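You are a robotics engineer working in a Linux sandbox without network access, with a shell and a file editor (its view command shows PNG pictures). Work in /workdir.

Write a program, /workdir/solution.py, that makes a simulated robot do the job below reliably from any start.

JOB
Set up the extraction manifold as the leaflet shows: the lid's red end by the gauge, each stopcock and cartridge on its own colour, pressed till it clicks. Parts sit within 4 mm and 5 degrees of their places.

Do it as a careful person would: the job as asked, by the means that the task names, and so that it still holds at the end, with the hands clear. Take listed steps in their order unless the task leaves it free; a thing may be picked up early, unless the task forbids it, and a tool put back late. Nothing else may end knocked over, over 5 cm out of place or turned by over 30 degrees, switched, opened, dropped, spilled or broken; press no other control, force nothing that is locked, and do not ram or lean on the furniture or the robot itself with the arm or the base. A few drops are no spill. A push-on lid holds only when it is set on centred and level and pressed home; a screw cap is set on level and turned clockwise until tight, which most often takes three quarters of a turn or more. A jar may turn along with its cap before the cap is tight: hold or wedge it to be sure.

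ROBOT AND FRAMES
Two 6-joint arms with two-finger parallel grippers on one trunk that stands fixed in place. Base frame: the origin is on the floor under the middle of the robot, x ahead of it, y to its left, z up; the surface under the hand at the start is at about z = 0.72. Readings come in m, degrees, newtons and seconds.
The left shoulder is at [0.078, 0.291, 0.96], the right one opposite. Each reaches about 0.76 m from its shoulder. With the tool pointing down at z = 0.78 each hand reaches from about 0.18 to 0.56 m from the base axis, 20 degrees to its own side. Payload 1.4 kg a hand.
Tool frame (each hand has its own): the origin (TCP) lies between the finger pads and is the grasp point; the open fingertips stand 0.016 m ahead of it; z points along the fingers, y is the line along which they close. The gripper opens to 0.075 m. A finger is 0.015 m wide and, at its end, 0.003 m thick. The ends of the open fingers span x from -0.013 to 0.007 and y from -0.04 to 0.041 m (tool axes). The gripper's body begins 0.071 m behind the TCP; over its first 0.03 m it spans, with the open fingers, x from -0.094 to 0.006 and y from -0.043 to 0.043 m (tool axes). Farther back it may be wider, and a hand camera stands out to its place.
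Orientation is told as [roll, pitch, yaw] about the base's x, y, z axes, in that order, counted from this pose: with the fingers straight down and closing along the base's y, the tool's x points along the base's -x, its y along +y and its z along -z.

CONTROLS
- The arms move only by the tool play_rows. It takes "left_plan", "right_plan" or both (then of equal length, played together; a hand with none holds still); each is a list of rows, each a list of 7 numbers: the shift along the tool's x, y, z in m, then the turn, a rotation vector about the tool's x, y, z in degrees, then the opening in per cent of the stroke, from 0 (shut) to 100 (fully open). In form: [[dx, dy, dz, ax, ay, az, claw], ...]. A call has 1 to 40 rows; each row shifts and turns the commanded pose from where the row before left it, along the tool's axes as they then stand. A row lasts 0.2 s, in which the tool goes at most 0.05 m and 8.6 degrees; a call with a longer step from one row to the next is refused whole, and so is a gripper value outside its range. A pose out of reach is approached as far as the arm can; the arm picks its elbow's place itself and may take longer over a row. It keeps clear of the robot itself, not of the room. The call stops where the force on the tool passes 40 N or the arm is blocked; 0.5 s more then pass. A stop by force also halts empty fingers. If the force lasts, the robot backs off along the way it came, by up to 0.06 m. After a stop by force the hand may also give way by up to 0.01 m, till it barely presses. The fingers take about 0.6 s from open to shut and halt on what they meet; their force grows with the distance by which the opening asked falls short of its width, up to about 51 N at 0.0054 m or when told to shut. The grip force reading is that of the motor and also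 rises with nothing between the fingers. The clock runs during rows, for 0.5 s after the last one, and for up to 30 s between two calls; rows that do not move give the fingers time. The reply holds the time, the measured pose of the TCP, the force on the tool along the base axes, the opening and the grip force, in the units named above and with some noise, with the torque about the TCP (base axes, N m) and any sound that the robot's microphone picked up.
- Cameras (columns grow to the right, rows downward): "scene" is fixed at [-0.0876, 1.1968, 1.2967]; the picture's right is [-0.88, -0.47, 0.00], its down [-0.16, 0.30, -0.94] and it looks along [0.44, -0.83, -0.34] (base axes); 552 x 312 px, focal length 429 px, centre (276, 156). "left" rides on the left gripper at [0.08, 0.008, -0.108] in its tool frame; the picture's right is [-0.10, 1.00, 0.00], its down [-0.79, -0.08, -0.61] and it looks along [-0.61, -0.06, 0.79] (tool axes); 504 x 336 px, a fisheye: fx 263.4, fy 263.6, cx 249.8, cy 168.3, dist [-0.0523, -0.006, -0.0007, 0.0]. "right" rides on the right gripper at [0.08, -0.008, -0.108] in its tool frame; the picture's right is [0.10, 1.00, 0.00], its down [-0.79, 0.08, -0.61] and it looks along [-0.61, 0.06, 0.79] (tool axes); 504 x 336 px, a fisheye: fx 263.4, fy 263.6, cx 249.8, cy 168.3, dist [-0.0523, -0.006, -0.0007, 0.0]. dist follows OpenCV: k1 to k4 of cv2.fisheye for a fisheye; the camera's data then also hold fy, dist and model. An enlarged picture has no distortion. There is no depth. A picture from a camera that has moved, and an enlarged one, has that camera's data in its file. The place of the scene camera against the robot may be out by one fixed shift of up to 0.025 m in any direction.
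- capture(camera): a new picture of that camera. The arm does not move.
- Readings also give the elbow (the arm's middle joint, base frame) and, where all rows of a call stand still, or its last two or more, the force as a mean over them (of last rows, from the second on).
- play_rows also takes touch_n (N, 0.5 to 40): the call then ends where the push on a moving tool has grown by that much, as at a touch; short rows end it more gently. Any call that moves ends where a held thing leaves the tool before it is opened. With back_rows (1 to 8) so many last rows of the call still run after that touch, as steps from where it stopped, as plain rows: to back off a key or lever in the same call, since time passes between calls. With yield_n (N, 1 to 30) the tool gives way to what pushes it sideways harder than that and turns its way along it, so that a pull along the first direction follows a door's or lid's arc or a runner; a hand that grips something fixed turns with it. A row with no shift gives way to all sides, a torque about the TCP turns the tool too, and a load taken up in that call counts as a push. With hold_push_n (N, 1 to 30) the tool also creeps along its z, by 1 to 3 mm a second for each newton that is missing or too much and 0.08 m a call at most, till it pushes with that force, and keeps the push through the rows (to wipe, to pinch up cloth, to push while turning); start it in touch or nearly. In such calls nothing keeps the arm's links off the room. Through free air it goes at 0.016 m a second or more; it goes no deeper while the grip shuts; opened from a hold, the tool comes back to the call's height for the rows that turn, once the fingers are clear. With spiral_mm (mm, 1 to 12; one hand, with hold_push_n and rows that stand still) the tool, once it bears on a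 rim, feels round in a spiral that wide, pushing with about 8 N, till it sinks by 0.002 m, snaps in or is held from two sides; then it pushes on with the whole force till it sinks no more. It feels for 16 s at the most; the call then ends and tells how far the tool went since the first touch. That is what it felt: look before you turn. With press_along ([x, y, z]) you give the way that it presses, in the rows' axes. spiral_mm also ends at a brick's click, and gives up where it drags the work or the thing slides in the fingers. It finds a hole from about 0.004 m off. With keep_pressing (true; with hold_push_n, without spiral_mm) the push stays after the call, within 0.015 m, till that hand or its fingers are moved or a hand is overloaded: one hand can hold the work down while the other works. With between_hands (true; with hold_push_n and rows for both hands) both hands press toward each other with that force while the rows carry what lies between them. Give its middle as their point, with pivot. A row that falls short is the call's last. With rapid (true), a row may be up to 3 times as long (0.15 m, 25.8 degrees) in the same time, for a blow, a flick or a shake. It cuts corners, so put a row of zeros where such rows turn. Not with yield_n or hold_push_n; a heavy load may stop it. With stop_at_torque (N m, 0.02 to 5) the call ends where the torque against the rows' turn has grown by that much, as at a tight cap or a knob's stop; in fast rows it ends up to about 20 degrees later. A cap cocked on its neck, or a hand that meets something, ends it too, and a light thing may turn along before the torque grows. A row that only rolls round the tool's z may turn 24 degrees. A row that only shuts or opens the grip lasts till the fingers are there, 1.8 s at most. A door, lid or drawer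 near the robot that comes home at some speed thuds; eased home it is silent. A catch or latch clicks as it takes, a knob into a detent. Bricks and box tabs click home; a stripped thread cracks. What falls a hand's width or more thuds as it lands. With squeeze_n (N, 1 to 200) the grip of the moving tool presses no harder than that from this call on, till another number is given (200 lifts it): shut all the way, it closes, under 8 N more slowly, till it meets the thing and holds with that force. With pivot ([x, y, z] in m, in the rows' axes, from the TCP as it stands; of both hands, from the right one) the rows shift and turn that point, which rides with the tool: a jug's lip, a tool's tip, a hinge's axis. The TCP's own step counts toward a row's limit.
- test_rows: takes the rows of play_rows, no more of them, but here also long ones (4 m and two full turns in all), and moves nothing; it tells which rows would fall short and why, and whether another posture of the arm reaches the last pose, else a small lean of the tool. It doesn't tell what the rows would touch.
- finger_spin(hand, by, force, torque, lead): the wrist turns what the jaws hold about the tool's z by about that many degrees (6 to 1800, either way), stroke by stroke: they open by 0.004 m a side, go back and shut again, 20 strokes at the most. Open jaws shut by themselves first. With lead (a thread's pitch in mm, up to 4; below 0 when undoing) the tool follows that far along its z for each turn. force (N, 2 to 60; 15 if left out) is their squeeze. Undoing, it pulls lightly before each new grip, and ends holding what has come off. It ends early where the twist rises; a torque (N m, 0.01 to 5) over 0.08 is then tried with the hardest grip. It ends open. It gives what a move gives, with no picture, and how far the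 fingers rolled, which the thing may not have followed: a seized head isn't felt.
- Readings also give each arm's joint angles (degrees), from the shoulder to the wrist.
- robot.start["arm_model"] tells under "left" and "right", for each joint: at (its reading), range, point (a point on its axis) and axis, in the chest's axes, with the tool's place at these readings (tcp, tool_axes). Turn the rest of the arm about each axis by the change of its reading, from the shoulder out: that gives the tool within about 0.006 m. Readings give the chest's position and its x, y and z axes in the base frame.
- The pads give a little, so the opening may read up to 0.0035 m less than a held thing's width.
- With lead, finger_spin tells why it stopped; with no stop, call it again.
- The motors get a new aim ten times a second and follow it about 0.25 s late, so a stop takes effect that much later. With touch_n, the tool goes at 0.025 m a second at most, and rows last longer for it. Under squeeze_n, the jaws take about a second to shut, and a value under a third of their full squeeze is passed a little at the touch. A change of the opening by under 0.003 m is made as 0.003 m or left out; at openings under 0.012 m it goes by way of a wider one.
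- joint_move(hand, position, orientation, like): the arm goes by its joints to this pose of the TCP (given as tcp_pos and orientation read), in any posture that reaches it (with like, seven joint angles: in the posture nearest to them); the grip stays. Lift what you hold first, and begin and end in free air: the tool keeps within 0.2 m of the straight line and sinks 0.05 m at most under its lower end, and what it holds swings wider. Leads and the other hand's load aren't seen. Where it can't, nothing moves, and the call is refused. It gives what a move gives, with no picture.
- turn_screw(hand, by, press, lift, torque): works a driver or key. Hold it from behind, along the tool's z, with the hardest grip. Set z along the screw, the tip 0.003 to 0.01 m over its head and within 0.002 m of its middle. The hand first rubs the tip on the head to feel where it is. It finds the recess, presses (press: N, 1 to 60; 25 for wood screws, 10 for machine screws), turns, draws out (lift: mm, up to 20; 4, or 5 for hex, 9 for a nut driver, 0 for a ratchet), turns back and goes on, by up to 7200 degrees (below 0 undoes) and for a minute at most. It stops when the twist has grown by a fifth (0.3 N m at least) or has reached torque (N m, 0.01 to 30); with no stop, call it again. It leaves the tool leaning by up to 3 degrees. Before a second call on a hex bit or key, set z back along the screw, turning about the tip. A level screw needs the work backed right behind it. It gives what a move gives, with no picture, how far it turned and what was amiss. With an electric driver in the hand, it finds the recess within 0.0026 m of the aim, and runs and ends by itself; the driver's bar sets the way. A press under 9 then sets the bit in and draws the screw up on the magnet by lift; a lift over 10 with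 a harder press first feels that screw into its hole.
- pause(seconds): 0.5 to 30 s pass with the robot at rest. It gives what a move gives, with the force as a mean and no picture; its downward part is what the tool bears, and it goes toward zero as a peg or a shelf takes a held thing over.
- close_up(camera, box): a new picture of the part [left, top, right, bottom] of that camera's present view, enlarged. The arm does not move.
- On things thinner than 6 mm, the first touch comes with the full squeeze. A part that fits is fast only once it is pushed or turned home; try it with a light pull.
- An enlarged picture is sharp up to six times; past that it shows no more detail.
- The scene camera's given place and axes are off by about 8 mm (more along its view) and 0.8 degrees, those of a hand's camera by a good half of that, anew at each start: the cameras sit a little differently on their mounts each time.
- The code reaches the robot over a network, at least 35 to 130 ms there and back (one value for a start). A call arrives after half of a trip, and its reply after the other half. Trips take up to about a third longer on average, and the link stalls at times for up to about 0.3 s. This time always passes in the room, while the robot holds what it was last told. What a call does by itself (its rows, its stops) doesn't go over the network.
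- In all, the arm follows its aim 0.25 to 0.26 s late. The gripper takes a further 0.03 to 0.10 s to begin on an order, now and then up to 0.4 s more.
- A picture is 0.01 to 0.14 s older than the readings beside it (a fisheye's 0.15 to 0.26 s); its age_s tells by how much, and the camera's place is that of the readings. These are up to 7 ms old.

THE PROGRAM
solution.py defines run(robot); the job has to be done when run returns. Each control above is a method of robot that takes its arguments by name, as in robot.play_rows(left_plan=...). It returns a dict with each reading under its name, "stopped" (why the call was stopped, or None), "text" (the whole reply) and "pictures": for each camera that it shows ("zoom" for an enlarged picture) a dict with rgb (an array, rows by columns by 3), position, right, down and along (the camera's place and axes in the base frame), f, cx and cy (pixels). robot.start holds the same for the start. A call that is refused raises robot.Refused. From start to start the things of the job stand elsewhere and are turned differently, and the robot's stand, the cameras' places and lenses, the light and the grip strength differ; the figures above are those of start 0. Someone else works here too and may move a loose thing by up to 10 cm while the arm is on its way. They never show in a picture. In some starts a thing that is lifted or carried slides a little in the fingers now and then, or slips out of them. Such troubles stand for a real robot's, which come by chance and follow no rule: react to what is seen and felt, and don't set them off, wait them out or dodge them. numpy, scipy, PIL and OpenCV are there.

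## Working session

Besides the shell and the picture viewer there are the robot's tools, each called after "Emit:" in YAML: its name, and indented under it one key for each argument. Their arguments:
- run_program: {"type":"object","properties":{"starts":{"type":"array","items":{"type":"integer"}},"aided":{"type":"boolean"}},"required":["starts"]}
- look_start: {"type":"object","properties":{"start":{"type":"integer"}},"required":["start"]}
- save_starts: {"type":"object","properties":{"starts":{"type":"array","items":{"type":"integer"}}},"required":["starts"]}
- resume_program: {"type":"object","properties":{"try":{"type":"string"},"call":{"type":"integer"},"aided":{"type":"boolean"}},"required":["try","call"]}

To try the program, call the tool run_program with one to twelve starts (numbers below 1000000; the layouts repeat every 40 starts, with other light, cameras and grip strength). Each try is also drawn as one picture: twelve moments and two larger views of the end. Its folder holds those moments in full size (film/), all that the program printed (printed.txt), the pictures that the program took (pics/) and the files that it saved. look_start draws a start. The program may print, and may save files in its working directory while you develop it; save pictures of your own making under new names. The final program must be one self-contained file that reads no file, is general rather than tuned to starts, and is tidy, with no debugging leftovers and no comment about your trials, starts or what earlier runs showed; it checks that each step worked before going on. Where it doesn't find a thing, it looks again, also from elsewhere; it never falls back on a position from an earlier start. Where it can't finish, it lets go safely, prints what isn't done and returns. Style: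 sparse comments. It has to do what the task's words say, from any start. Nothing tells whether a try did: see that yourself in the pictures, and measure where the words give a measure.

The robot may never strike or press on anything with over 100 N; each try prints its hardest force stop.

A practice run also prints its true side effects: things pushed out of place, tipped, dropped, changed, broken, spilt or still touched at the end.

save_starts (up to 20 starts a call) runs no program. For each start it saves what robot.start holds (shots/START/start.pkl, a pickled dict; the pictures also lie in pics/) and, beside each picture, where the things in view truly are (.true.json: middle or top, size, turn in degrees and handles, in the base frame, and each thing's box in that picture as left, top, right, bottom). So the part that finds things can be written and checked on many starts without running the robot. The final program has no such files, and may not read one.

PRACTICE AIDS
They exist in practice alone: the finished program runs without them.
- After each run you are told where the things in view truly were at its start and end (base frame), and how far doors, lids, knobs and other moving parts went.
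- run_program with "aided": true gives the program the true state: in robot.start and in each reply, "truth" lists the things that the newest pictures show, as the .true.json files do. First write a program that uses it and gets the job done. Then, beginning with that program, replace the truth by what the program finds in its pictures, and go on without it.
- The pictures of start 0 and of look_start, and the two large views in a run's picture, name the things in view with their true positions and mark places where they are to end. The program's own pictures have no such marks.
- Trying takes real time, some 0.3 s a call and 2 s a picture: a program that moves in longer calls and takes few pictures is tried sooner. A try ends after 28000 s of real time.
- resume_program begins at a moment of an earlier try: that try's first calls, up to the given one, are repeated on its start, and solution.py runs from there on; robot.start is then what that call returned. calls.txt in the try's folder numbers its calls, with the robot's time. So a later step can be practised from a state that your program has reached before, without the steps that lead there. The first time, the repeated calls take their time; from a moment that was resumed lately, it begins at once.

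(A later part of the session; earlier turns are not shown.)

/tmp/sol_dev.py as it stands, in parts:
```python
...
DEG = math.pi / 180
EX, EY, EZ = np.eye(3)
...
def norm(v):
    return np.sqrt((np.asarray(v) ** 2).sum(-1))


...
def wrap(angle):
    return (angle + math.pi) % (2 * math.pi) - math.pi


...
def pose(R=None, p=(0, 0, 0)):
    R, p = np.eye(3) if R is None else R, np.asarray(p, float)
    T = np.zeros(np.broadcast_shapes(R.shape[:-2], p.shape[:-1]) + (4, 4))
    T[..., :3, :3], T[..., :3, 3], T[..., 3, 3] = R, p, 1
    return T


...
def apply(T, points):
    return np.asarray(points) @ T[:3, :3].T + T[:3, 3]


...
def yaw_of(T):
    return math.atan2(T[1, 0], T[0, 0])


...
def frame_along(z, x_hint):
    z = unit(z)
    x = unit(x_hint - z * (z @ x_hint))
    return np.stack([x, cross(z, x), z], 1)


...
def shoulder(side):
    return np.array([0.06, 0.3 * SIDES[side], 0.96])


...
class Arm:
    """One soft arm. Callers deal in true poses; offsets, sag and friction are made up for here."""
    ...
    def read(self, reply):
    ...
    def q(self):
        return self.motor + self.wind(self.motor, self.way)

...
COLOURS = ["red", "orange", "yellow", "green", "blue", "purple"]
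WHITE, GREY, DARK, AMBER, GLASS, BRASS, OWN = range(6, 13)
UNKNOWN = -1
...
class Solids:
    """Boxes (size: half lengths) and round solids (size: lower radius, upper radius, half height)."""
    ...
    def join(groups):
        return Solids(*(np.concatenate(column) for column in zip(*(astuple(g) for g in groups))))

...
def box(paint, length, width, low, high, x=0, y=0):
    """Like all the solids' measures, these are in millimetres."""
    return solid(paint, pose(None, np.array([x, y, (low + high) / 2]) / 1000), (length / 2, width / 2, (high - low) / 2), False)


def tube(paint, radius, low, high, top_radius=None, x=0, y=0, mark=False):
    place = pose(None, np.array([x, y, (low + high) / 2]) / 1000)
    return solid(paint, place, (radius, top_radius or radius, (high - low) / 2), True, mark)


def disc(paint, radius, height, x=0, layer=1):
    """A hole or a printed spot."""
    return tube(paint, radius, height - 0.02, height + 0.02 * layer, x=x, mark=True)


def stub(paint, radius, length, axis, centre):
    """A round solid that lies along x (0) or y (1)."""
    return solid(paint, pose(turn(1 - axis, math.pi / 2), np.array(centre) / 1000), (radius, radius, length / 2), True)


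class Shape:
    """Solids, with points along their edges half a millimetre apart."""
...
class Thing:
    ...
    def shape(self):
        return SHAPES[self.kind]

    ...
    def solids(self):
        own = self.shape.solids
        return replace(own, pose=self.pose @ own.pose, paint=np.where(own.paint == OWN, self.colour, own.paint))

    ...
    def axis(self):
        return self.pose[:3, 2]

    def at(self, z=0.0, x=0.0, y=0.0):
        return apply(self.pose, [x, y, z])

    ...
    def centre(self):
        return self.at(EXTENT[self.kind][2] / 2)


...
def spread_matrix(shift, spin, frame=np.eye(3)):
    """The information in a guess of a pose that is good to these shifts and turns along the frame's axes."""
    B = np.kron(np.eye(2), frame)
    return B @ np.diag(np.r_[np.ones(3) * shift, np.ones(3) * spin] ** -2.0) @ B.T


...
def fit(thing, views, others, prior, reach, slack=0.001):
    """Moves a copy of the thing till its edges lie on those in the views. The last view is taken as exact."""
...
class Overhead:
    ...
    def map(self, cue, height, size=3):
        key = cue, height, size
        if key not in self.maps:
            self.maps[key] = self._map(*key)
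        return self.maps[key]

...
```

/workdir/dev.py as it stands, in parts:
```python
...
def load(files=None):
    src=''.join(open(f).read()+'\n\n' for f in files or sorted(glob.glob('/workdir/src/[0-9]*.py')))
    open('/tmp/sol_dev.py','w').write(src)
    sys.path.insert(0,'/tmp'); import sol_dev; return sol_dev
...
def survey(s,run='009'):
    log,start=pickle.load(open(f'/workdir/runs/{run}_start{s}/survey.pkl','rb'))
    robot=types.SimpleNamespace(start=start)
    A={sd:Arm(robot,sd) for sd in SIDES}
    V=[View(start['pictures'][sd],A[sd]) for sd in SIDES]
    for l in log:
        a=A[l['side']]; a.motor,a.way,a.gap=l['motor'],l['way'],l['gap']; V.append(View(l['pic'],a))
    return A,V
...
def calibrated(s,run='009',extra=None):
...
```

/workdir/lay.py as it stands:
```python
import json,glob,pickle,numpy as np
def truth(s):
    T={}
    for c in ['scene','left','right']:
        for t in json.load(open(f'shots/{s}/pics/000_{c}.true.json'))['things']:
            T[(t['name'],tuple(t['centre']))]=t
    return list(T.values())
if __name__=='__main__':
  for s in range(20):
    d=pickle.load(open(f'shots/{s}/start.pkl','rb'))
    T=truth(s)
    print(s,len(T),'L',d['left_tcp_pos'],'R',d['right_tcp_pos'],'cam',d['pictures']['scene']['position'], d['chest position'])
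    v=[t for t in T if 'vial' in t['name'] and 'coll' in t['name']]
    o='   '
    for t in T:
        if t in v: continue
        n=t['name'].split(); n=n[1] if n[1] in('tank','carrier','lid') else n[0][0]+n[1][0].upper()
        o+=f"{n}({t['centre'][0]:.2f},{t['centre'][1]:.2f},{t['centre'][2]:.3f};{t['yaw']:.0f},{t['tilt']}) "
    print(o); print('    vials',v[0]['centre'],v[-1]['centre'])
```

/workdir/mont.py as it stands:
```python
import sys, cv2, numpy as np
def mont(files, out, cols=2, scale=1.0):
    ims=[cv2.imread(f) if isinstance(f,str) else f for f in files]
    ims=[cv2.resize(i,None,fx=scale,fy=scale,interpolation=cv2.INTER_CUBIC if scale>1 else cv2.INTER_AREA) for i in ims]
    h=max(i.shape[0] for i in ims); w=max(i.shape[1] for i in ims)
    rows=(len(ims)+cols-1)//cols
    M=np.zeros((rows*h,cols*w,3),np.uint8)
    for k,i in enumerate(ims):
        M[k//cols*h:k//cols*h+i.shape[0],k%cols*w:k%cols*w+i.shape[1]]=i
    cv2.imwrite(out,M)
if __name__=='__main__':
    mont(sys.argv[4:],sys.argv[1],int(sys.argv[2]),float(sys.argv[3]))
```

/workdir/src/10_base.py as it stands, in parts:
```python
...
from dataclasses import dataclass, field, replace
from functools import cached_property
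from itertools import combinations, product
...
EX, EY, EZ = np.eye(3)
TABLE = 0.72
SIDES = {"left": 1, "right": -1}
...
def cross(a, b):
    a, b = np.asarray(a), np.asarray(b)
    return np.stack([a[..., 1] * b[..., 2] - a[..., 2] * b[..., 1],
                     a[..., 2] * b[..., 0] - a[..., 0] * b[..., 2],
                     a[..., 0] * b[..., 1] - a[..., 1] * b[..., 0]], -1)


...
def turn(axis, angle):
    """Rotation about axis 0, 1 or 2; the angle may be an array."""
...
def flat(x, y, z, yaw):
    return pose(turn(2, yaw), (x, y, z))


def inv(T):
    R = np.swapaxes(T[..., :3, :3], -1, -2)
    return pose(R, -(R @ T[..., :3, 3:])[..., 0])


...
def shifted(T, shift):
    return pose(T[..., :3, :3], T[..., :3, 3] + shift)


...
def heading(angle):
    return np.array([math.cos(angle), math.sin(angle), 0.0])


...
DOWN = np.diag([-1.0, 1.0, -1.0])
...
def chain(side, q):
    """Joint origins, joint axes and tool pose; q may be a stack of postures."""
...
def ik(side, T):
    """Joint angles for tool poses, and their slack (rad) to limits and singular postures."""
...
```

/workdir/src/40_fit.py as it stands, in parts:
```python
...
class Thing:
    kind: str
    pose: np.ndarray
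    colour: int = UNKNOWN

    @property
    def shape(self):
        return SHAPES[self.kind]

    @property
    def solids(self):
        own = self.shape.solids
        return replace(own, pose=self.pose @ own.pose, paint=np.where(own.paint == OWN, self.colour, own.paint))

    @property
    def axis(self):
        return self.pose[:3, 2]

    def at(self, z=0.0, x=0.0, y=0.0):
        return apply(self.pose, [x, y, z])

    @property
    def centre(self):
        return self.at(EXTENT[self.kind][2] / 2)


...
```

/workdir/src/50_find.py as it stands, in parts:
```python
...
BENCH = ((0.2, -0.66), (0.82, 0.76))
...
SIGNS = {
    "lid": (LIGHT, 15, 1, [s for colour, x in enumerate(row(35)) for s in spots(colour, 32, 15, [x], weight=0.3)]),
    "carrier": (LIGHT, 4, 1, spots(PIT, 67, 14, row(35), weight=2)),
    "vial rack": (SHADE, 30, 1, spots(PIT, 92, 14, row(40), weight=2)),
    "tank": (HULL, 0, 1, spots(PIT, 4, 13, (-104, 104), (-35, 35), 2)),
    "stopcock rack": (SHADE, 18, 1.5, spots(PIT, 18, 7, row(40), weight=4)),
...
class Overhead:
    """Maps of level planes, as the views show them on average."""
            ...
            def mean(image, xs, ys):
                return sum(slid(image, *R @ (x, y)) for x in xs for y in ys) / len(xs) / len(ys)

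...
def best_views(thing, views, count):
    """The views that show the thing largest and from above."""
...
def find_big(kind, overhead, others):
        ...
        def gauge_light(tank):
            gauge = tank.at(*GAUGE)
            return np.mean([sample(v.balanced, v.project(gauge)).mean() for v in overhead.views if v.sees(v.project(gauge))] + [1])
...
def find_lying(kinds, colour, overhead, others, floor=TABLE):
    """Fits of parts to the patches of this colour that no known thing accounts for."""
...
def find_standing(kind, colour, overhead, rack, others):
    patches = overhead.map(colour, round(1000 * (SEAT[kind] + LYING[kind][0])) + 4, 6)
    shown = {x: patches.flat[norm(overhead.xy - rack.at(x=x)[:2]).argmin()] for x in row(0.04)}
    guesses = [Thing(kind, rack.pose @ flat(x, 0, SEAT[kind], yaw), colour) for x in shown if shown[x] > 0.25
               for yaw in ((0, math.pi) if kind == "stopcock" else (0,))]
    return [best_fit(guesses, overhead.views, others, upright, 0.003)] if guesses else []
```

View /workdir/v/d.png

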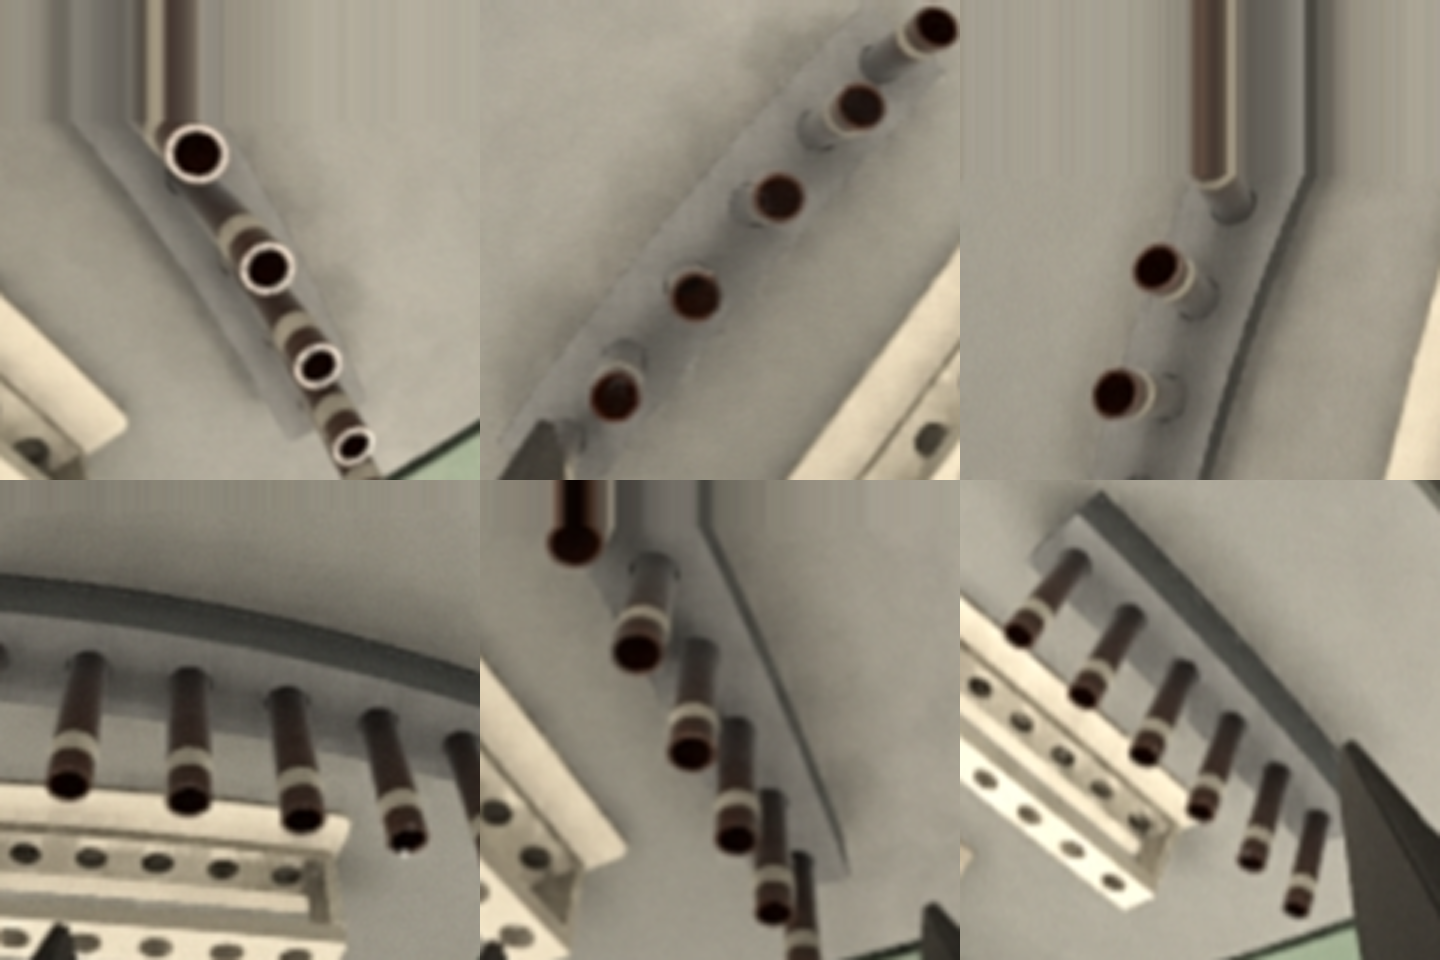

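```bash
cd /workdir && cat > src/36_models.py <<'EOF'
def row(pitch):
    return (np.arange(6) - 2.5) * pitch


def rack(height, hole):
    return Shape(box(GREY, 236, 44, 0, height), *(disc(DARK, hole, height, x) for x in row(40)))


def luer(paint):
    return tube(paint, 1.3, 0, 1.9, 2.35), tube(paint, 2.35, 1.9, 9)


# A part's z runs up from its tip. The gauge is at the tank's -x end, and so is the lid's red spot.
GAUGE = np.array([-92.5, -65, 58])
FITTINGS = stub(DARK, 16.5, 14, 1, GAUGE), stub(BRASS, 4.5, 20, 0, (-132, 0, 49))
SHAPES = {
    "tank": Shape(box(GLASS, 242.5, 99.5, 3, 115.5), *FITTINGS,
                  *(tube(DARK, 7.8, 0, 3, x=x, y=y) for x in (-104.5, 104.5) for y in (-35, 35))),
    "carrier": Shape(box(WHITE, 228, 84, 0, 4), box(WHITE, 220, 32, 4, 12.5), box(WHITE, 220, 32, 55, 67),
                     *(box(WHITE, 7, 32, 12.5, 55, x) for x in (-106.5, 106.5)),
                     *(disc(UNKNOWN, 8.45, z, x) for x in row(35) for z in (12.5, 67))),
    "lid": Shape(box(WHITE, 232, 88, 0, 8.8), box(WHITE, 243.5, 99.6, 8.8, 15), box(WHITE, 216, 28, 15, 32),
                 *(disc(paint, radius, 32, x, layer) for colour, x in enumerate(row(35))
                   for paint, radius, layer in ((colour, 11, 1), (WHITE, 3.9, 2), (DARK, 2.3, 3)))),
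    "vial rack": rack(32, 8.8), "stopcock rack": rack(18, 2.7), "cartridge rack": rack(32, 7.7),
    "vial": Shape(tube(AMBER, 7.8, 0, 68), tube(WHITE, 7.8, 68, 78), tube(AMBER, 7.8, 78, 92),
                  disc(UNKNOWN, 7.9, 92), disc(DARK, 6.7, 92, layer=2)),
    "stopcock": Shape(*luer(OWN), tube(OWN, 6.47, 9, 41), disc(OWN, 3.7, 41),
                      stub(WHITE, 4, 5.5, 1, (0, -6.75, 20)), box(WHITE, 3.3, 2.4, 13.2, 26.7, y=-10.7)),
    "cartridge": Shape(*luer(WHITE), tube(WHITE, 4, 9, 12, 7.5), tube(WHITE, 7.5, 12, 35), tube(OWN, 7.5, 35, 63),
                       tube(WHITE, 7.5, 63, 71), tube(WHITE, 10.5, 71, 73), disc(UNKNOWN, 5.9, 73)),
}
HULLS = {kind: shape.solids[~shape.solids.mark] for kind, shape in SHAPES.items()} | {
    "tank": Solids.join([*FITTINGS, *(box(GLASS, 244, 5, 0, 118, y=y) for y in (-47.5, 47.5)),
                         *(box(GLASS, 5, 100, 0, 118, x) for x in (-119.5, 119.5))]),
    "vial": tube(AMBER, 8, 0, 92),
    "stopcock": Solids.join([tube(OWN, 2.4, 0, 9), tube(OWN, 6.5, 9, 41), box(WHITE, 4, 6, 13, 27, y=-9)]),
    "cartridge": Solids.join([tube(WHITE, 2.4, 0, 9), tube(WHITE, 7.5, 10, 71), tube(WHITE, 10.5, 71, 73)]),
}
EXTENT = {kind: np.array(size) / 1000 for kind, size in {
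    "tank": (244, 100, 118), "carrier": (228, 84, 67), "lid": (244, 100, 32),
    "vial rack": (236, 44, 32), "stopcock rack": (236, 44, 18), "cartridge rack": (236, 44, 32),
    "vial": (16, 16, 92), "stopcock": (13, 13, 41), "cartridge": (15, 15, 73)}.items()}
# The height of a part's tip in its rack.
SEAT = {"vial": 0.007, "stopcock": 0.009, "cartridge": 0.007}
# Of a part on its side: the middle of its colour, that point's height, and the slope of its axis.
LYING = {"vial": (0.04, 0.008, 0), "stopcock": (0.025, 0.0065, 0), "cartridge": (0.049, 0.0094, 2.9 * DEG)}
EOF
python3 - <<'EOF'
s=open('/workdir/src/50_find.py').read()
s=s.replace("gauge = tank.at(*GAUGE)","gauge = apply(tank.pose, GAUGE / 1000)")
open('/workdir/src/50_find.py','w').write(s)
EOF
cat > t37.py <<'EOF'
from dev import *
import lay
R=[]
for s in range(12):
    A,V,pts=calibrated(s); t0=time.process_time(); O=Overhead(V,BENCH); th={}; q={}
    for kind in SIGNS: f=find_big(kind,O,list(th.values())); th[kind]=f.thing; q[kind]=f.quality
    T={t['name']:t for t in lay.truth(s)}
    big=list(th.values()); worst=1; second=0
    for c in range(6):
        fs=find_lying(('stopcock','cartridge'),c,O,big)
        for k in('stopcock','cartridge'): fs+=find_standing(k,c,O,th[k+' rack'],big)
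        for k in('stopcock','cartridge'):
            b=sorted([f for f in fs if f.thing.kind==k],key=lambda f:-f.quality)
            if not b: print('missing',k,c); continue
            th[k,c]=b[0].thing; worst=min(worst,b[0].quality); second=max([second]+[f.quality for f in b[1:] if f.thing.centre[0]<.7])
            tr=T.get(COLOURS[c]+' '+k)
            if tr and norm(b[0].thing.centre[:2]-tr['centre'][:2])>.02: print('  off',k,c,b[0].thing.centre,tr['centre'])
    dz={}
    for k,t in th.items():
        if t in big: dz.setdefault(k,[]).append((*t.pose[:2,3],t.pose[2,3]-.72))
        elif t.axis[2]<.5:
            f=fit(t,best_views(t,V,8),[x for x in th.values() if x is not t],spread_matrix((0.005, 0.01, 0.01), (0.3, 0.01, 0.6), frame_along(t.axis, EZ)),.003)
            dz.setdefault(t.kind,[]).append((*f.thing.centre[:2],f.thing.at(LYING[t.kind][0])[2]-.72-LYING[t.kind][1]))
    P=np.array([p for v in dz.values() for p in v]); X=np.c_[np.ones(len(P)),P[:,:2]-(.45,0)]; co=np.linalg.lstsq(X,P[:,2],rcond=None)[0]
    res={k:np.mean([p[2]-co@[1,p[0]-.45,p[1]] for p in v])*1000 for k,v in dz.items()}; R.append(list(res[k] for k in sorted(res)))
    print(s,'tank yaw err',round(wrap(yaw_of(th['tank'].pose)-T['vacuum tank']['yaw']*DEG)/DEG),np.array(list(q.values())).round(2),'worst',round(worst,2),'second',round(second,2),'plane',(co*[1000,1/DEG,1/DEG]).round(2),'rms',((P[:,2]-X@co).std()*1000).round(2),round(time.process_time()-t0,1))
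    pickle.dump({k:(t.kind,t.pose,t.colour) for k,t in th.items()},open(f'/tmp/all{s}.pkl','wb'))
print(sorted(res)); print(np.mean(R,0),np.std(R,0))
EOF
python3 t37.py
```

```text
0 tank yaw err 1 [0.71 0.83 0.67 0.48 0.77 0.69] worst 0.52 second 0.24 plane [-0.05 -0.35 -0.09] rms 0.44 10.9
1 tank yaw err -1 [0.71 0.83 0.62 0.52 0.81 0.63] worst 0.57 second 0.18 plane [-0.46  0.63 -0.03] rms 1.09 10.7
2 tank yaw err 0 [0.75 0.79 0.6  0.47 0.68 0.75] worst 0.43 second 0.16 plane [ 0.58  0.19 -0.07] rms 0.74 10.7
3 tank yaw err -1 [0.76 0.82 0.69 0.54 0.86 0.74] worst 0.65 second 0.37 plane [-1.77 -0.33 -0.18] rms 0.66 11.6
4 tank yaw err 0 [0.8  0.79 0.63 0.48 0.83 0.73] worst 0.61 second 0.18 plane [ 0.14 -0.14 -0.11] rms 1.06 11.1
5 tank yaw err 2 [0.68 0.75 0.67 0.5  0.79 0.66] worst 0.5 second 0.35 plane [ 1.45 -0.05  0.  ] rms 0.78 10.8
6 tank yaw err -1 [0.7  0.81 0.68 0.6  0.69 0.67] worst 0.51 second 0.46 plane [-1.15  0.6  -0.08] rms 0.5 10.6
  off stopcock 1 [0.387 0.054 0.726] [0.403, 0.041, 0.726]
  off stopcock 4 [0.492 0.062 0.728] [0.505, 0.046, 0.728]
7 tank yaw err 1 [0.77 0.84 0.68 0.52 0.72 0.64] worst 0.5 second 0.15 plane [ 0.87  0.46 -0.03] rms 0.84 10.6
8 tank yaw err 0 [0.68 0.81 0.7  0.53 0.78 0.77] worst 0.63 second 0.38 plane [ 0.56  0.63 -0.14] rms 0.67 11.5
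9 tank yaw err 1 [0.69 0.84 0.56 0.5  0.75 0.8 ] worst 0.55 second 0.44 plane [ 0.25 -0.2  -0.03] rms 1.11 11.8
10 tank yaw err -1 [0.7  0.78 0.51 0.47 0.72 0.55] worst 0.44 second 0.2 plane [-0.43  1.13 -0.12] rms 1.16 11.2
11 tank yaw err 0 [0.73 0.81 0.59 0.52 0.74 0.72] worst 0.58 second 0.2 plane [ 0.32 -0.49 -0.13] rms 0.59 10.6
['carrier', 'cartridge', 'cartridge rack', 'lid', 'stopcock', 'stopcock rack', 'tank', 'vial rack']
[-0.467  0.097  0.821 -0.103 -0.061 -0.183 -0.424  0.279] [0.438 0.34  0.847 0.705 0.192 0.489 1.37  0.804]
```

```bash
cd /workdir
python3 - <<'EOF'
s=open('/workdir/src/40_fit.py').read()
s=s.replace('''    @property
    def axis(self):''','''    @property
    def hull(self):
        return replace(HULLS[self.kind], pose=self.pose @ HULLS[self.kind].pose)

    @property
    def axis(self):''')
open('/workdir/src/40_fit.py','w').write(s)
s=open('/workdir/src/10_base.py').read()
s=s.replace("from functools import cached_property","from functools import cache, cached_property")
open('/workdir/src/10_base.py','w').write(s)
EOF
cat > src/60_space.py <<'EOF'
# ---------------------------------------------------------------- keeping clear

def finger_back(z):
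    return np.interp(-z, (-0.016, 0.037, 0.052), (-0.009, -0.052, -0.094))


def under_finger(points, margin=0.0):
    """Whether points in the tool frame lie within a finger's outline."""
    x, z = points[..., 0], points[..., 2]
    return (z < 0.016 + margin) & (x < 0.006 + margin) & (x > finger_back(z) - 1.3 * margin)


def hand_spheres():
    """Spheres that cover the shut hand, with a margin that grows away from the tips: x, y, z, radius, jaw."""
    spheres = []
    for z, count in (0.015, 3), (0.011, 3), (0.006, 4), (0, 4), (-0.008, 4), (-0.018, 4), (-0.03, 4), (-0.044, 4):
        r = np.interp(-z, (-0.015, 0.012, 0.052), (0.001, 0.0033, 0.011))
        spheres += [(x, jaw * r, z, 1.4 * r - 0.0004, jaw) for x in np.linspace(finger_back(z) + r, 0.006 - r, count) for jaw in (1, -1)]
    spheres += [(x, y, -0.068, 0.022, 0) for x in (-0.08, -0.056, -0.032, -0.008) for y in (-0.028, 0, 0.028)]
    spheres += [(-0.044, 0, z, 0.04, 0) for z in (-0.105, -0.135)]
    return np.array(spheres + [(0.02, 0, -0.118, 0.015, 0), (0.045, 0, -0.118, 0.015, 0), (0.08, 0, -0.112, 0.032, 0)])


HAND = hand_spheres()
LINKS = np.array([(0, 0, 1, 0.048), (0, 1, 0, 0.048), (0.25, 0.75, 0, 0.045), (0.5, 0.5, 0, 0.045), (0.8, 0.2, 0, 0.05)])
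BODY = Solids.join([box(DARK, 260, 760, 0, 1000, -10), box(DARK, 200, 300, 0, 1500, -60)])


def arm_spheres(arm, q, gap, load=np.zeros((0, 4))):
    """Centres and radii of spheres that cover the arm and its load, for a stack of postures."""
    origins, _, T = chain(arm.side, q)
    local = np.r_[HAND[:, :3], load[:, :3]] + np.r_[HAND[:, 4], 0 * load[:, 3]][:, None] * EY * np.reshape(gap, (-1, 1, 1)) / 2
    centres = np.concatenate([local @ T[:, :3, :3].transpose(0, 2, 1) + T[:, None, :3, 3], LINKS[:, :3] @ origins[:, 2:5]], 1)
    return apply(arm.base, centres), np.r_[HAND[:, 3], load[:, 3], LINKS[:, 3]]


def load_spheres(thing, grasp):
    """Spheres that cover a held thing, in the tool frame."""
    length, width, height = EXTENT[thing.kind]
    if thing.kind in LYING:
        points = [(0, 0, z, width / 2 + 0.002) for z in np.arange(width / 2, height, 0.01)]
    else:
        points = [(x, y, 0.012, 0.014) for x in np.linspace(-1, 1, 11) * (length / 2 - 0.01) for y in np.array([-1, 0, 1]) * (width / 2 - 0.01)]
    points = np.array(points)
    return np.c_[apply(inv(grasp), points[:, :3]), points[:, 3]]


def self_slack(arm, q):
    """How far the hand's camera stays from its own forearm."""
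    origins, _, T = chain(arm.side, q)
    camera = T[..., :3, 3] + T[..., :3, :3] @ HAND[-1, :3]
    return norm(LINKS[1:, :3] @ origins[..., 2:5, :] - camera[..., None, :]).min(-1) - 0.08


def reachable(arm, T):
    """Joint angles for tool poses, and a slack that is negative where they can't be used."""
    q, slack = arm.ik(T)
    return q, np.minimum(slack - 3 * DEG, 5 * self_slack(arm, q))


def posts_under(points):
    """Columns that stand in for whatever these landmarks are on."""
    tops = {}
    for x, y, z in 1000 * points:
        cell = round(x / 30), round(y / 30)
        tops[cell] = max(z, tops.get(cell, 0))
    return [tube(DARK, 24, 700, z + 10, x=30 * i, y=30 * j) for (i, j), z in tops.items()]


class Space:
    def __init__(self, groups):
        self.solids = Solids.join([BODY] + groups)

    def clearance(self, centres, radii, cap=0.02):
        """For each set of spheres, the least distance to a solid, up to the cap."""
        P = centres.reshape(-1, 3).astype(np.float32)
        r = np.tile(radii, len(centres)).astype(np.float32)
        low, high = (P - r[:, None] - cap).T.copy(), (P + r[:, None] + cap).T.copy()
        gaps = np.full(len(P), cap, np.float32)
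        for T, size, rounded in zip(self.solids.pose, self.solids.size, self.solids.round):
            size = np.array([size[:2].max(), size[:2].max(), size[2]]) if rounded else size
            least, most = T[:3, 3] - abs(T[:3, :3]) @ size, T[:3, 3] + abs(T[:3, :3]) @ size
            near = np.flatnonzero((low[2] < most[2]) & (low[0] < most[0]) & (high[0] > least[0]) & (low[1] < most[1]) & (high[1] > least[1]))
            if len(near):
                local = (P[near] - T[:3, 3]) @ T[:3, :3]
                out = np.c_[norm(local[:, :2]), abs(local[:, 2])] - size[1:] if rounded else abs(local) - size
                gaps[near] = np.minimum(gaps[near], norm(np.maximum(out, 0)) + np.minimum(out.max(1), 0) - r[near])
        return gaps.reshape(len(centres), -1).min(1)


def headroom(centres, radii):
    return (centres[..., 2] - radii).min(-1) - TABLE
EOF
cat > src/62_grips.py <<'EOF'
# ---------------------------------------------------------------- choosing grips

TURNS = 48
TILTS = (-90, -75, -60, -50, -42, -30, -15, 0, 15, 30, 45, 55, 62, 70, 80, 90)
TIP_CORNERS = np.array([[0.0055, 0, 0.016], [-0.009, 0, 0.016]])
# Where a part may be pinched: the stretch of its axis, its width there, heights, depth of the axis in the fingers.
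PINCHES = {
    "vial": [((0, 92), 16, (72, 82), 6.8)],
    "stopcock": [((9, 41), 13, (21, 29, 35), 5.2)],
    "cartridge": [((12, 71), 15, (28, 42, 53), 7.2), ((71, 73), 21, (70,), 8.5)],
}
KNOBS = {
    "vial": np.zeros((0, 3)),
    "stopcock": np.array(list(product((-1.7, 1.7), (-12, -9), np.linspace(13, 27, 5)))) / 1000,
    "cartridge": np.array([0.0105 * heading(a) + 0.072 * EZ for a in np.arange(0, 360, 10) * DEG]),
}
SPINS = pose(turn(2, np.arange(TURNS) * 2 * math.pi / TURNS))


@dataclass
class Grips:
    """Tool poses in a thing's frame; those of a round part are each tried at all turns about its axis."""
    pose: np.ndarray
    width: np.ndarray
    cost: np.ndarray
    spins: np.ndarray


def tilt_of(grasp):
    return math.atan2(-grasp[2, 0], -grasp[2, 2])


def contact(kind, grasp, span):
    """How much of this stretch of the axis lies between the pads."""
    axis = np.arange(*span, 0.5)[:, None] * EZ / 1000
    return under_finger(apply(inv(grasp), axis), -0.001).sum() * 0.0005


def fouls(kind, grasps, width):
    """Whether the pads would meet a handle or a flange first."""
    back = inv(grasps)
    knobs = KNOBS[kind] @ np.swapaxes(back[..., :3, :3], -1, -2) + back[..., None, :3, 3]
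    return (under_finger(knobs, 0.0015) & (abs(knobs[..., 1]) > width[..., None] / 2 + 0.0002)).any(-1)


@cache
def grips_for(kind):
    if kind not in PINCHES:
        return bar_grips(kind)
    found = []
    for (span, width, heights, depth), tilt in product(PINCHES[kind], np.array(TILTS) * DEG):
        along = np.array([math.sin(tilt), 0, math.cos(tilt)])
        across = cross(along, EY) * (1 if tilt >= 0 else -1)
        pad = along * (along @ (-0.002, 0, 0.011)) + across * ((TIP_CORNERS @ across).max() - depth / 1000)
        R = turn(1, -tilt) @ DOWN
        for height in heights:
            grasp = pose(R, height / 1000 * EZ - R @ pad)
            length = contact(kind, grasp, span)
            if length >= min(0.007, (span[1] - span[0]) / 1000):
                cost = max(0.012 - length, 0) * 80 + max(tilt - 45 * DEG, -0.7 * tilt, 0) * 1.2
                found.append((grasp, width / 1000, cost))
    return Grips(*map(np.array, zip(*found)), SPINS)


def bar_grips(kind):
    """Pinches across the carrier's top deck or the lid's bar."""
    width, depth = {"carrier": (0.032, 0.014), "lid": (0.028, 0.0145)}[kind]
    found = []
    for x, tilt, lean, side in product(np.arange(-2, 3) * 0.015, np.arange(-30, 51, 10) * DEG, np.arange(-2, 3) * 10 * DEG, (0, math.pi)):
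        R = turn(0, lean) @ turn(2, side) @ turn(1, -tilt) @ DOWN
        tip = TIP_CORNERS.mean(0) - 0.005 * EZ
        lowest = ((TIP_CORNERS - tip) @ R[2]).min() - abs(math.sin(lean)) * (width / 2 + 0.005)
        place = (x, 0, EXTENT[kind][2] - depth - lowest) - R @ tip
        found.append((pose(R, place), width, (x / 0.025) ** 2 + abs(tilt) + (lean / (12 * DEG)) ** 2))
    return Grips(*map(np.array, zip(*found)), SPINS[:1])


@dataclass(eq=False)
class Station:
    """A place where a thing can rest, and how far it must rise to come clear."""
    pose: np.ndarray
    lift: float
    cost: float = 0.0
    free_turn: bool = True

    @property
    def upright(self):
        return self.pose[2, 2] > 0.7


def opening(kind, width, upright):
    """The least gap with which the fingers come and go."""
    return np.maximum(width, 0.021 * (upright and kind == "cartridge")) + (0.005 if kind in PINCHES else 0.01)


def visit_costs(arm, kind, grips, station, space, gap=None):
    """The cost of each grip, at each turn, on a thing at this station; infinite where it can't be had."""
    T = station.pose @ grips.spins @ grips.pose[:, None]
    gap = np.broadcast_to(opening(kind, grips.width, station.upright)[:, None] if gap is None else gap, T.shape[:2])
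    tips = T[..., 2, 3] + (T[..., 2, :3] @ TIP_CORNERS.T).min(-1) - abs(T[..., 2, 1]) * (gap / 2 + 0.002)
    which = np.flatnonzero((tips > TABLE + 0.0003) & (T[..., 2, 2] < 0.1))
    T, gap = T.reshape(-1, 4, 4)[which], gap.ravel()[which]
    q, slack = reachable(arm, T)
    above, spare = reachable(arm, shifted(T, station.lift * EZ))
    slack = np.minimum(slack, spare)
    costs = np.full(tips.size, np.inf)
    keep = (slack > 0) & (abs(above - q).max(-1, initial=0) < 1)
    if keep.any():
        centres, radii = arm_spheres(arm, q[keep], gap[keep])
        clear = np.minimum(space.clearance(centres, radii, 0.008), space.clearance(centres + 0.02 * EZ, radii, 0.008))
        cost = np.maximum(1 - slack[keep] / (8 * DEG), 0) ** 2 + 1.5 * np.exp(-np.maximum(clear, -0.01) / 0.002) + 0.15 * q[keep, 5] ** 2
        costs[which[keep]] = np.where((clear > -0.004) & (headroom(centres, radii) > 0), cost, np.inf)
    return costs.reshape(tips.shape)
EOF
cat > t38.py <<'EOF'
from dev import *
def world(s):
    A={sd:Arm(types.SimpleNamespace(start=pickle.load(open(f'runs/009_start{s}/survey.pkl','rb'))[1]),sd) for sd in SIDES}
    return A,{k:Thing(*v) for k,v in pickle.load(open(f'/tmp/all{s}.pkl','rb')).items()}
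def desc(g,c):
    if not np.isfinite(c).any(): return '   --   '
    i=np.unravel_index(c.argmin(),c.shape); G=g.pose[i[0]]
    return f"{c[i]:.1f}(t{tilt_of(G)/DEG:.0f},l{np.arcsin(G[2,1])/DEG:.0f},x{(G[0,3]+G[0,2]*.011)*1000:.0f})"
if __name__=='__main__':
  for s in range(12):
    A,th=world(s); t0=time.process_time(); o=f'{s} '
    for kind,z,lift in(('carrier',.009,.125),('lid',.109,.03)):
        g=grips_for(kind); t=th[kind]; sp=Space([x.hull for x in th.values() if x is not t])
        o+=f'\n  {kind} ({t.pose[0,3]:.2f},{t.pose[1,3]:.2f},{yaw_of(t.pose)/DEG:.0f})->({th["tank"].pose[0,3]:.2f},{th["tank"].pose[1,3]:.2f},{yaw_of(th["tank"].pose)/DEG:.0f}) '
        for a in A.values():
            pick=visit_costs(a,kind,g,Station(t.pose,.1),sp)+g.cost[:,None]
            put=np.min([visit_costs(a,kind,g,Station(th['tank'].pose@flat(0,0,z,y),lift),sp) for y in((0,np.pi) if kind=='carrier' else (0,))],0)
            o+=f' | {a.side[0]} pick {desc(g,pick)} put {desc(g,put+g.cost[:,None])} both {desc(g,pick+put)}'
    print(o)
EOF
python3 t38.py
```

```text
0 
  carrier (0.52,0.35,83)->(0.52,0.14,1)  | l pick 0.3(t-0,l0,x-2) put 0.9(t20,l0,x-2) both 1.2(t20,l0,x-2) | r pick    --    put    --    both    --   
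  lid (0.63,-0.12,140)->(0.52,0.14,1)  | l pick    --    put 0.4(t10,l0,x-2) both    --    | r pick 1.6(t40,l10,x1) put 1.7(t50,l10,x-1) both    --   
1 
  carrier (0.56,0.49,105)->(0.47,0.17,179)  | l pick 1.6(t-0,l10,x2) put 0.6(t10,l0,x-2) both    --    | r pick    --    put    --    both    --   
  lid (0.68,-0.02,-91)->(0.47,0.17,179)  | l pick    --    put 0.1(t-0,l0,x2) both    --    | r pick    --    put 1.7(t50,l10,x1) both    --   
2 
  carrier (0.54,0.44,88)->(0.42,0.14,175)  | l pick 0.7(t-10,l0,x2) put 0.5(t-0,l0,x-2) both 1.6(t20,l0,x-2) | r pick    --    put 8.3(t50,l0,x-16) both    --   
  lid (0.64,-0.19,-168)->(0.42,0.14,175)  | l pick    --    put 0.0(t-0,l0,x2) both    --    | r pick 0.7(t30,l0,x2) put 1.0(t50,l0,x1) both 1.6(t40,l10,x1)
3 
  carrier (0.56,0.51,89)->(0.44,0.22,161)  | l pick 1.0(t-30,l0,x2) put 0.5(t-0,l0,x-2) both 2.3(t40,l0,x-16) | r pick    --    put    --    both    --   
  lid (0.65,-0.08,-9)->(0.44,0.22,161)  | l pick    --    put 0.0(t-0,l0,x2) both    --    | r pick 1.5(t40,l10,x-1) put    --    both    --   
4 
  carrier (0.54,0.47,76)->(0.45,0.14,177)  | l pick 0.7(t30,l0,x-2) put 0.6(t10,l0,x-2) both 1.3(t20,l0,x-2) | r pick    --    put 8.4(t50,l0,x-16) both    --   
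  lid (0.65,-0.15,4)->(0.45,0.14,177)  | l pick    --    put 0.0(t-0,l0,x2) both    --    | r pick 0.7(t40,l0,x-1) put 1.0(t50,l0,x1) both    --   
5 
  carrier (0.59,0.52,103)->(0.48,0.19,-8)  | l pick 3.2(t-0,l20,x2) put 0.6(t10,l0,x-2) both    --    | r pick    --    put    --    both    --   
  lid (0.63,-0.17,-70)->(0.48,0.19,-8)  | l pick    --    put 0.1(t-0,l0,x-2) both    --    | r pick 3.2(t0,l-20,x2) put 3.9(t50,l20,x-1) both 4.4(t50,l20,x-1)
6 
  carrier (0.58,0.39,97)->(0.54,0.10,90)  | l pick 1.1(t-0,l10,x2) put 2.1(t40,l0,x-16) both    --    | r pick    --    put    --    both    --   
  lid (0.65,-0.21,-99)->(0.54,0.10,90)  | l pick    --    put 0.9(t-20,l0,x-2) both    --    | r pick 3.4(t-0,l20,x-2) put 1.7(t50,l-10,x-1) both    --   
7 
  carrier (0.54,0.44,85)->(0.44,0.23,2)  | l pick 0.7(t-10,l0,x2) put 0.5(t-0,l0,x-2) both 1.2(t20,l0,x-2) | r pick    --    put    --    both    --   
  lid (0.64,-0.11,-154)->(0.44,0.23,2)  | l pick    --    put 0.0(t-0,l0,x-2) both    --    | r pick 0.8(t40,l0,x1) put 3.8(t50,l20,x-1) both    --   
8 
  carrier (0.55,0.32,15)->(0.57,-0.04,94)  | l pick 0.4(t20,l0,x-2) put    --    both    --    | r pick    --    put    --    both    --   
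  lid (0.68,-0.39,-85)->(0.57,-0.04,94)  | l pick    --    put 1.7(t50,l10,x1) both    --    | r pick    --    put 1.8(t-30,l10,x2) both    --   
9 
  carrier (0.54,0.22,101)->(0.51,-0.05,-89)  | l pick 0.5(t10,l0,x2) put 2.3(t40,l0,x-16) both 2.6(t40,l0,x16) | r pick    --    put 1.9(t40,l0,x-16) both    --   
  lid (0.68,-0.36,92)->(0.51,-0.05,-89)  | l pick    --    put 1.0(t50,l0,x-1) both    --    | r pick    --    put 0.7(t30,l0,x2) both    --   
10 
  carrier (0.53,0.53,91)->(0.43,0.24,-174)  | l pick 0.9(t-20,l0,x2) put 0.5(t-0,l0,x-2) both 2.0(t40,l0,x-16) | r pick    --    put    --    both    --   
  lid (0.61,-0.10,-53)->(0.43,0.24,-174)  | l pick 1.3(t50,l0,x-16) put 0.0(t-0,l0,x2) both    --    | r pick 2.8(t50,l10,x-1) put 3.8(t50,l20,x1) both    --   
11 
  carrier (0.59,0.51,79)->(0.47,0.17,-180)  | l pick 1.0(t50,l0,x-1) put 0.6(t10,l0,x-2) both 2.6(t40,l0,x-16) | r pick    --    put    --    both    --   
  lid (0.63,-0.10,-111)->(0.47,0.17,-180)  | l pick    --    put 0.1(t-0,l0,x2) both    --    | r pick 1.0(t50,l0,x1) put 1.7(t50,l10,x1) both 2.1(t50,l0,x16)
```

```bash
cd /workdir && cat > t39.py <<'EOF'
from dev import *
import lay
for s in range(20):
    T={t['name']:t for t in lay.truth(s)}; o=f'{s:2} '
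    for n,off in(('vacuum tank',(.01,.011,0)),('vial carrier',(0,0,0)),('manifold lid',(0,0,0))):
        t=T[n]; c=np.array(t['centre'])+turn(2,t['yaw']*DEG)@off
        o+=f" | {n.split()[1]} ({c[0]:.3f},{c[1]:6.3f},{t['yaw']:5.0f})"
        for sd in {'vacuum tank':SIDES,'vial carrier':['left'],'manifold lid':['right']}[n]:
            d=(c-shoulder(sd))[:2]; o+=f" {sd[0]}{norm(d):.2f}/{abs(wrap(2*(np.arctan2(d[1],d[0])-t['yaw']*DEG)))/2/DEG:2.0f}"
    print(o)
EOF
python3 t39.py
```

```text
 0  | tank (0.528, 0.143,    0) l0.49/19 r0.64/43 | carrier (0.533, 0.354,  -98) l0.48/75 | lid (0.638,-0.128,  140) r0.60/57
 1  | tank (0.463, 0.182, -180) l0.42/16 r0.63/50 | carrier (0.553, 0.501,  106) l0.53/84 | lid (0.682,-0.005,  -91) r0.69/64
 2  | tank (0.418, 0.146,  175) l0.39/18 r0.57/56 | carrier (0.544, 0.439,   88) l0.50/72 | lid (0.640,-0.184, -168) r0.59/ 1
 3  | tank (0.427, 0.234,  162) l0.37/ 8 r0.65/73 | carrier (0.544, 0.522,  -90) l0.53/65 | lid (0.647,-0.073,   -8) r0.63/29
 4  | tank (0.463, 0.143,  177) l0.43/18 r0.60/51 | carrier (0.554, 0.471, -104) l0.52/57 | lid (0.659,-0.153,    4) r0.62/10
 5  | tank (0.483, 0.179,  -10) l0.44/ 6 r0.64/59 | carrier (0.605, 0.505,  -78) l0.58/81 | lid (0.620,-0.194,  -71) r0.57/82
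 6  | tank (0.551, 0.104,   91) l0.53/67 r0.64/52 | carrier (0.586, 0.396,   97) l0.53/87 | lid (0.659,-0.206,  -99) r0.61/72
 7  | tank (0.458, 0.212,    1) l0.41/13 r0.65/51 | carrier (0.564, 0.427,  -96) l0.52/70 | lid (0.652,-0.129, -155) r0.62/ 9
 8  | tank (0.585,-0.039,   94) l0.63/53 r0.59/68 | carrier (0.560, 0.324,   16) l0.50/13 | lid (0.700,-0.388,  -85) r0.65/77
 9  | tank (0.518,-0.065,  -90) l0.59/51 r0.51/63 | carrier (0.556, 0.214,  -81) l0.50/71 | lid (0.683,-0.378,   90) r0.63/83
10  | tank (0.443, 0.242, -173) l0.39/16 r0.66/48 | carrier (0.536, 0.530,  -89) l0.53/65 | lid (0.623,-0.095,  -53) r0.60/73
11  | tank (0.467, 0.164,  180) l0.43/18 r0.62/49 | carrier (0.590, 0.512,   78) l0.57/56 | lid (0.627,-0.103, -111) r0.60/50
12  | tank (0.504, 0.101,  -91) l0.49/67 r0.60/47 | carrier (0.485, 0.432,  128) l0.45/69 | lid (0.584,-0.218, -119) r0.53/52
13  | tank (0.601, 0.021, -110) l0.61/83 r0.63/39 | carrier (0.510, 0.358, -109) l0.45/64 | lid (0.665,-0.308,  -99) r0.61/82
14  | tank (0.603, 0.109,  -91) l0.58/72 r0.68/52 | carrier (0.526, 0.398,  -96) l0.48/72 | lid (0.742,-0.217, -114) r0.69/59
15  | tank (0.461, 0.182,  166) l0.42/ 2 r0.63/64 | carrier (0.582, 0.467,  -81) l0.55/81 | lid (0.652,-0.120,  -97) r0.62/66
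16  | tank (0.455, 0.271,  176) l0.40/ 0 r0.69/59 | carrier (0.587, 0.564,  -96) l0.59/57 | lid (0.670,-0.015,  -81) r0.67/74
17  | tank (0.545, 0.074,  -82) l0.54/57 r0.61/60 | carrier (0.505, 0.376, -112) l0.45/58 | lid (0.586,-0.228,  -89) r0.53/83
18  | tank (0.460, 0.272,   13) l0.40/17 r0.70/42 | carrier (0.559, 0.584,  -80) l0.57/70 | lid (0.687,-0.018, -116) r0.69/40
19  | tank (0.552, 0.150,   76) l0.51/87 r0.67/34 | carrier (0.541, 0.433,   87) l0.50/72 | lid (0.586,-0.192,  -86) r0.54/82
```

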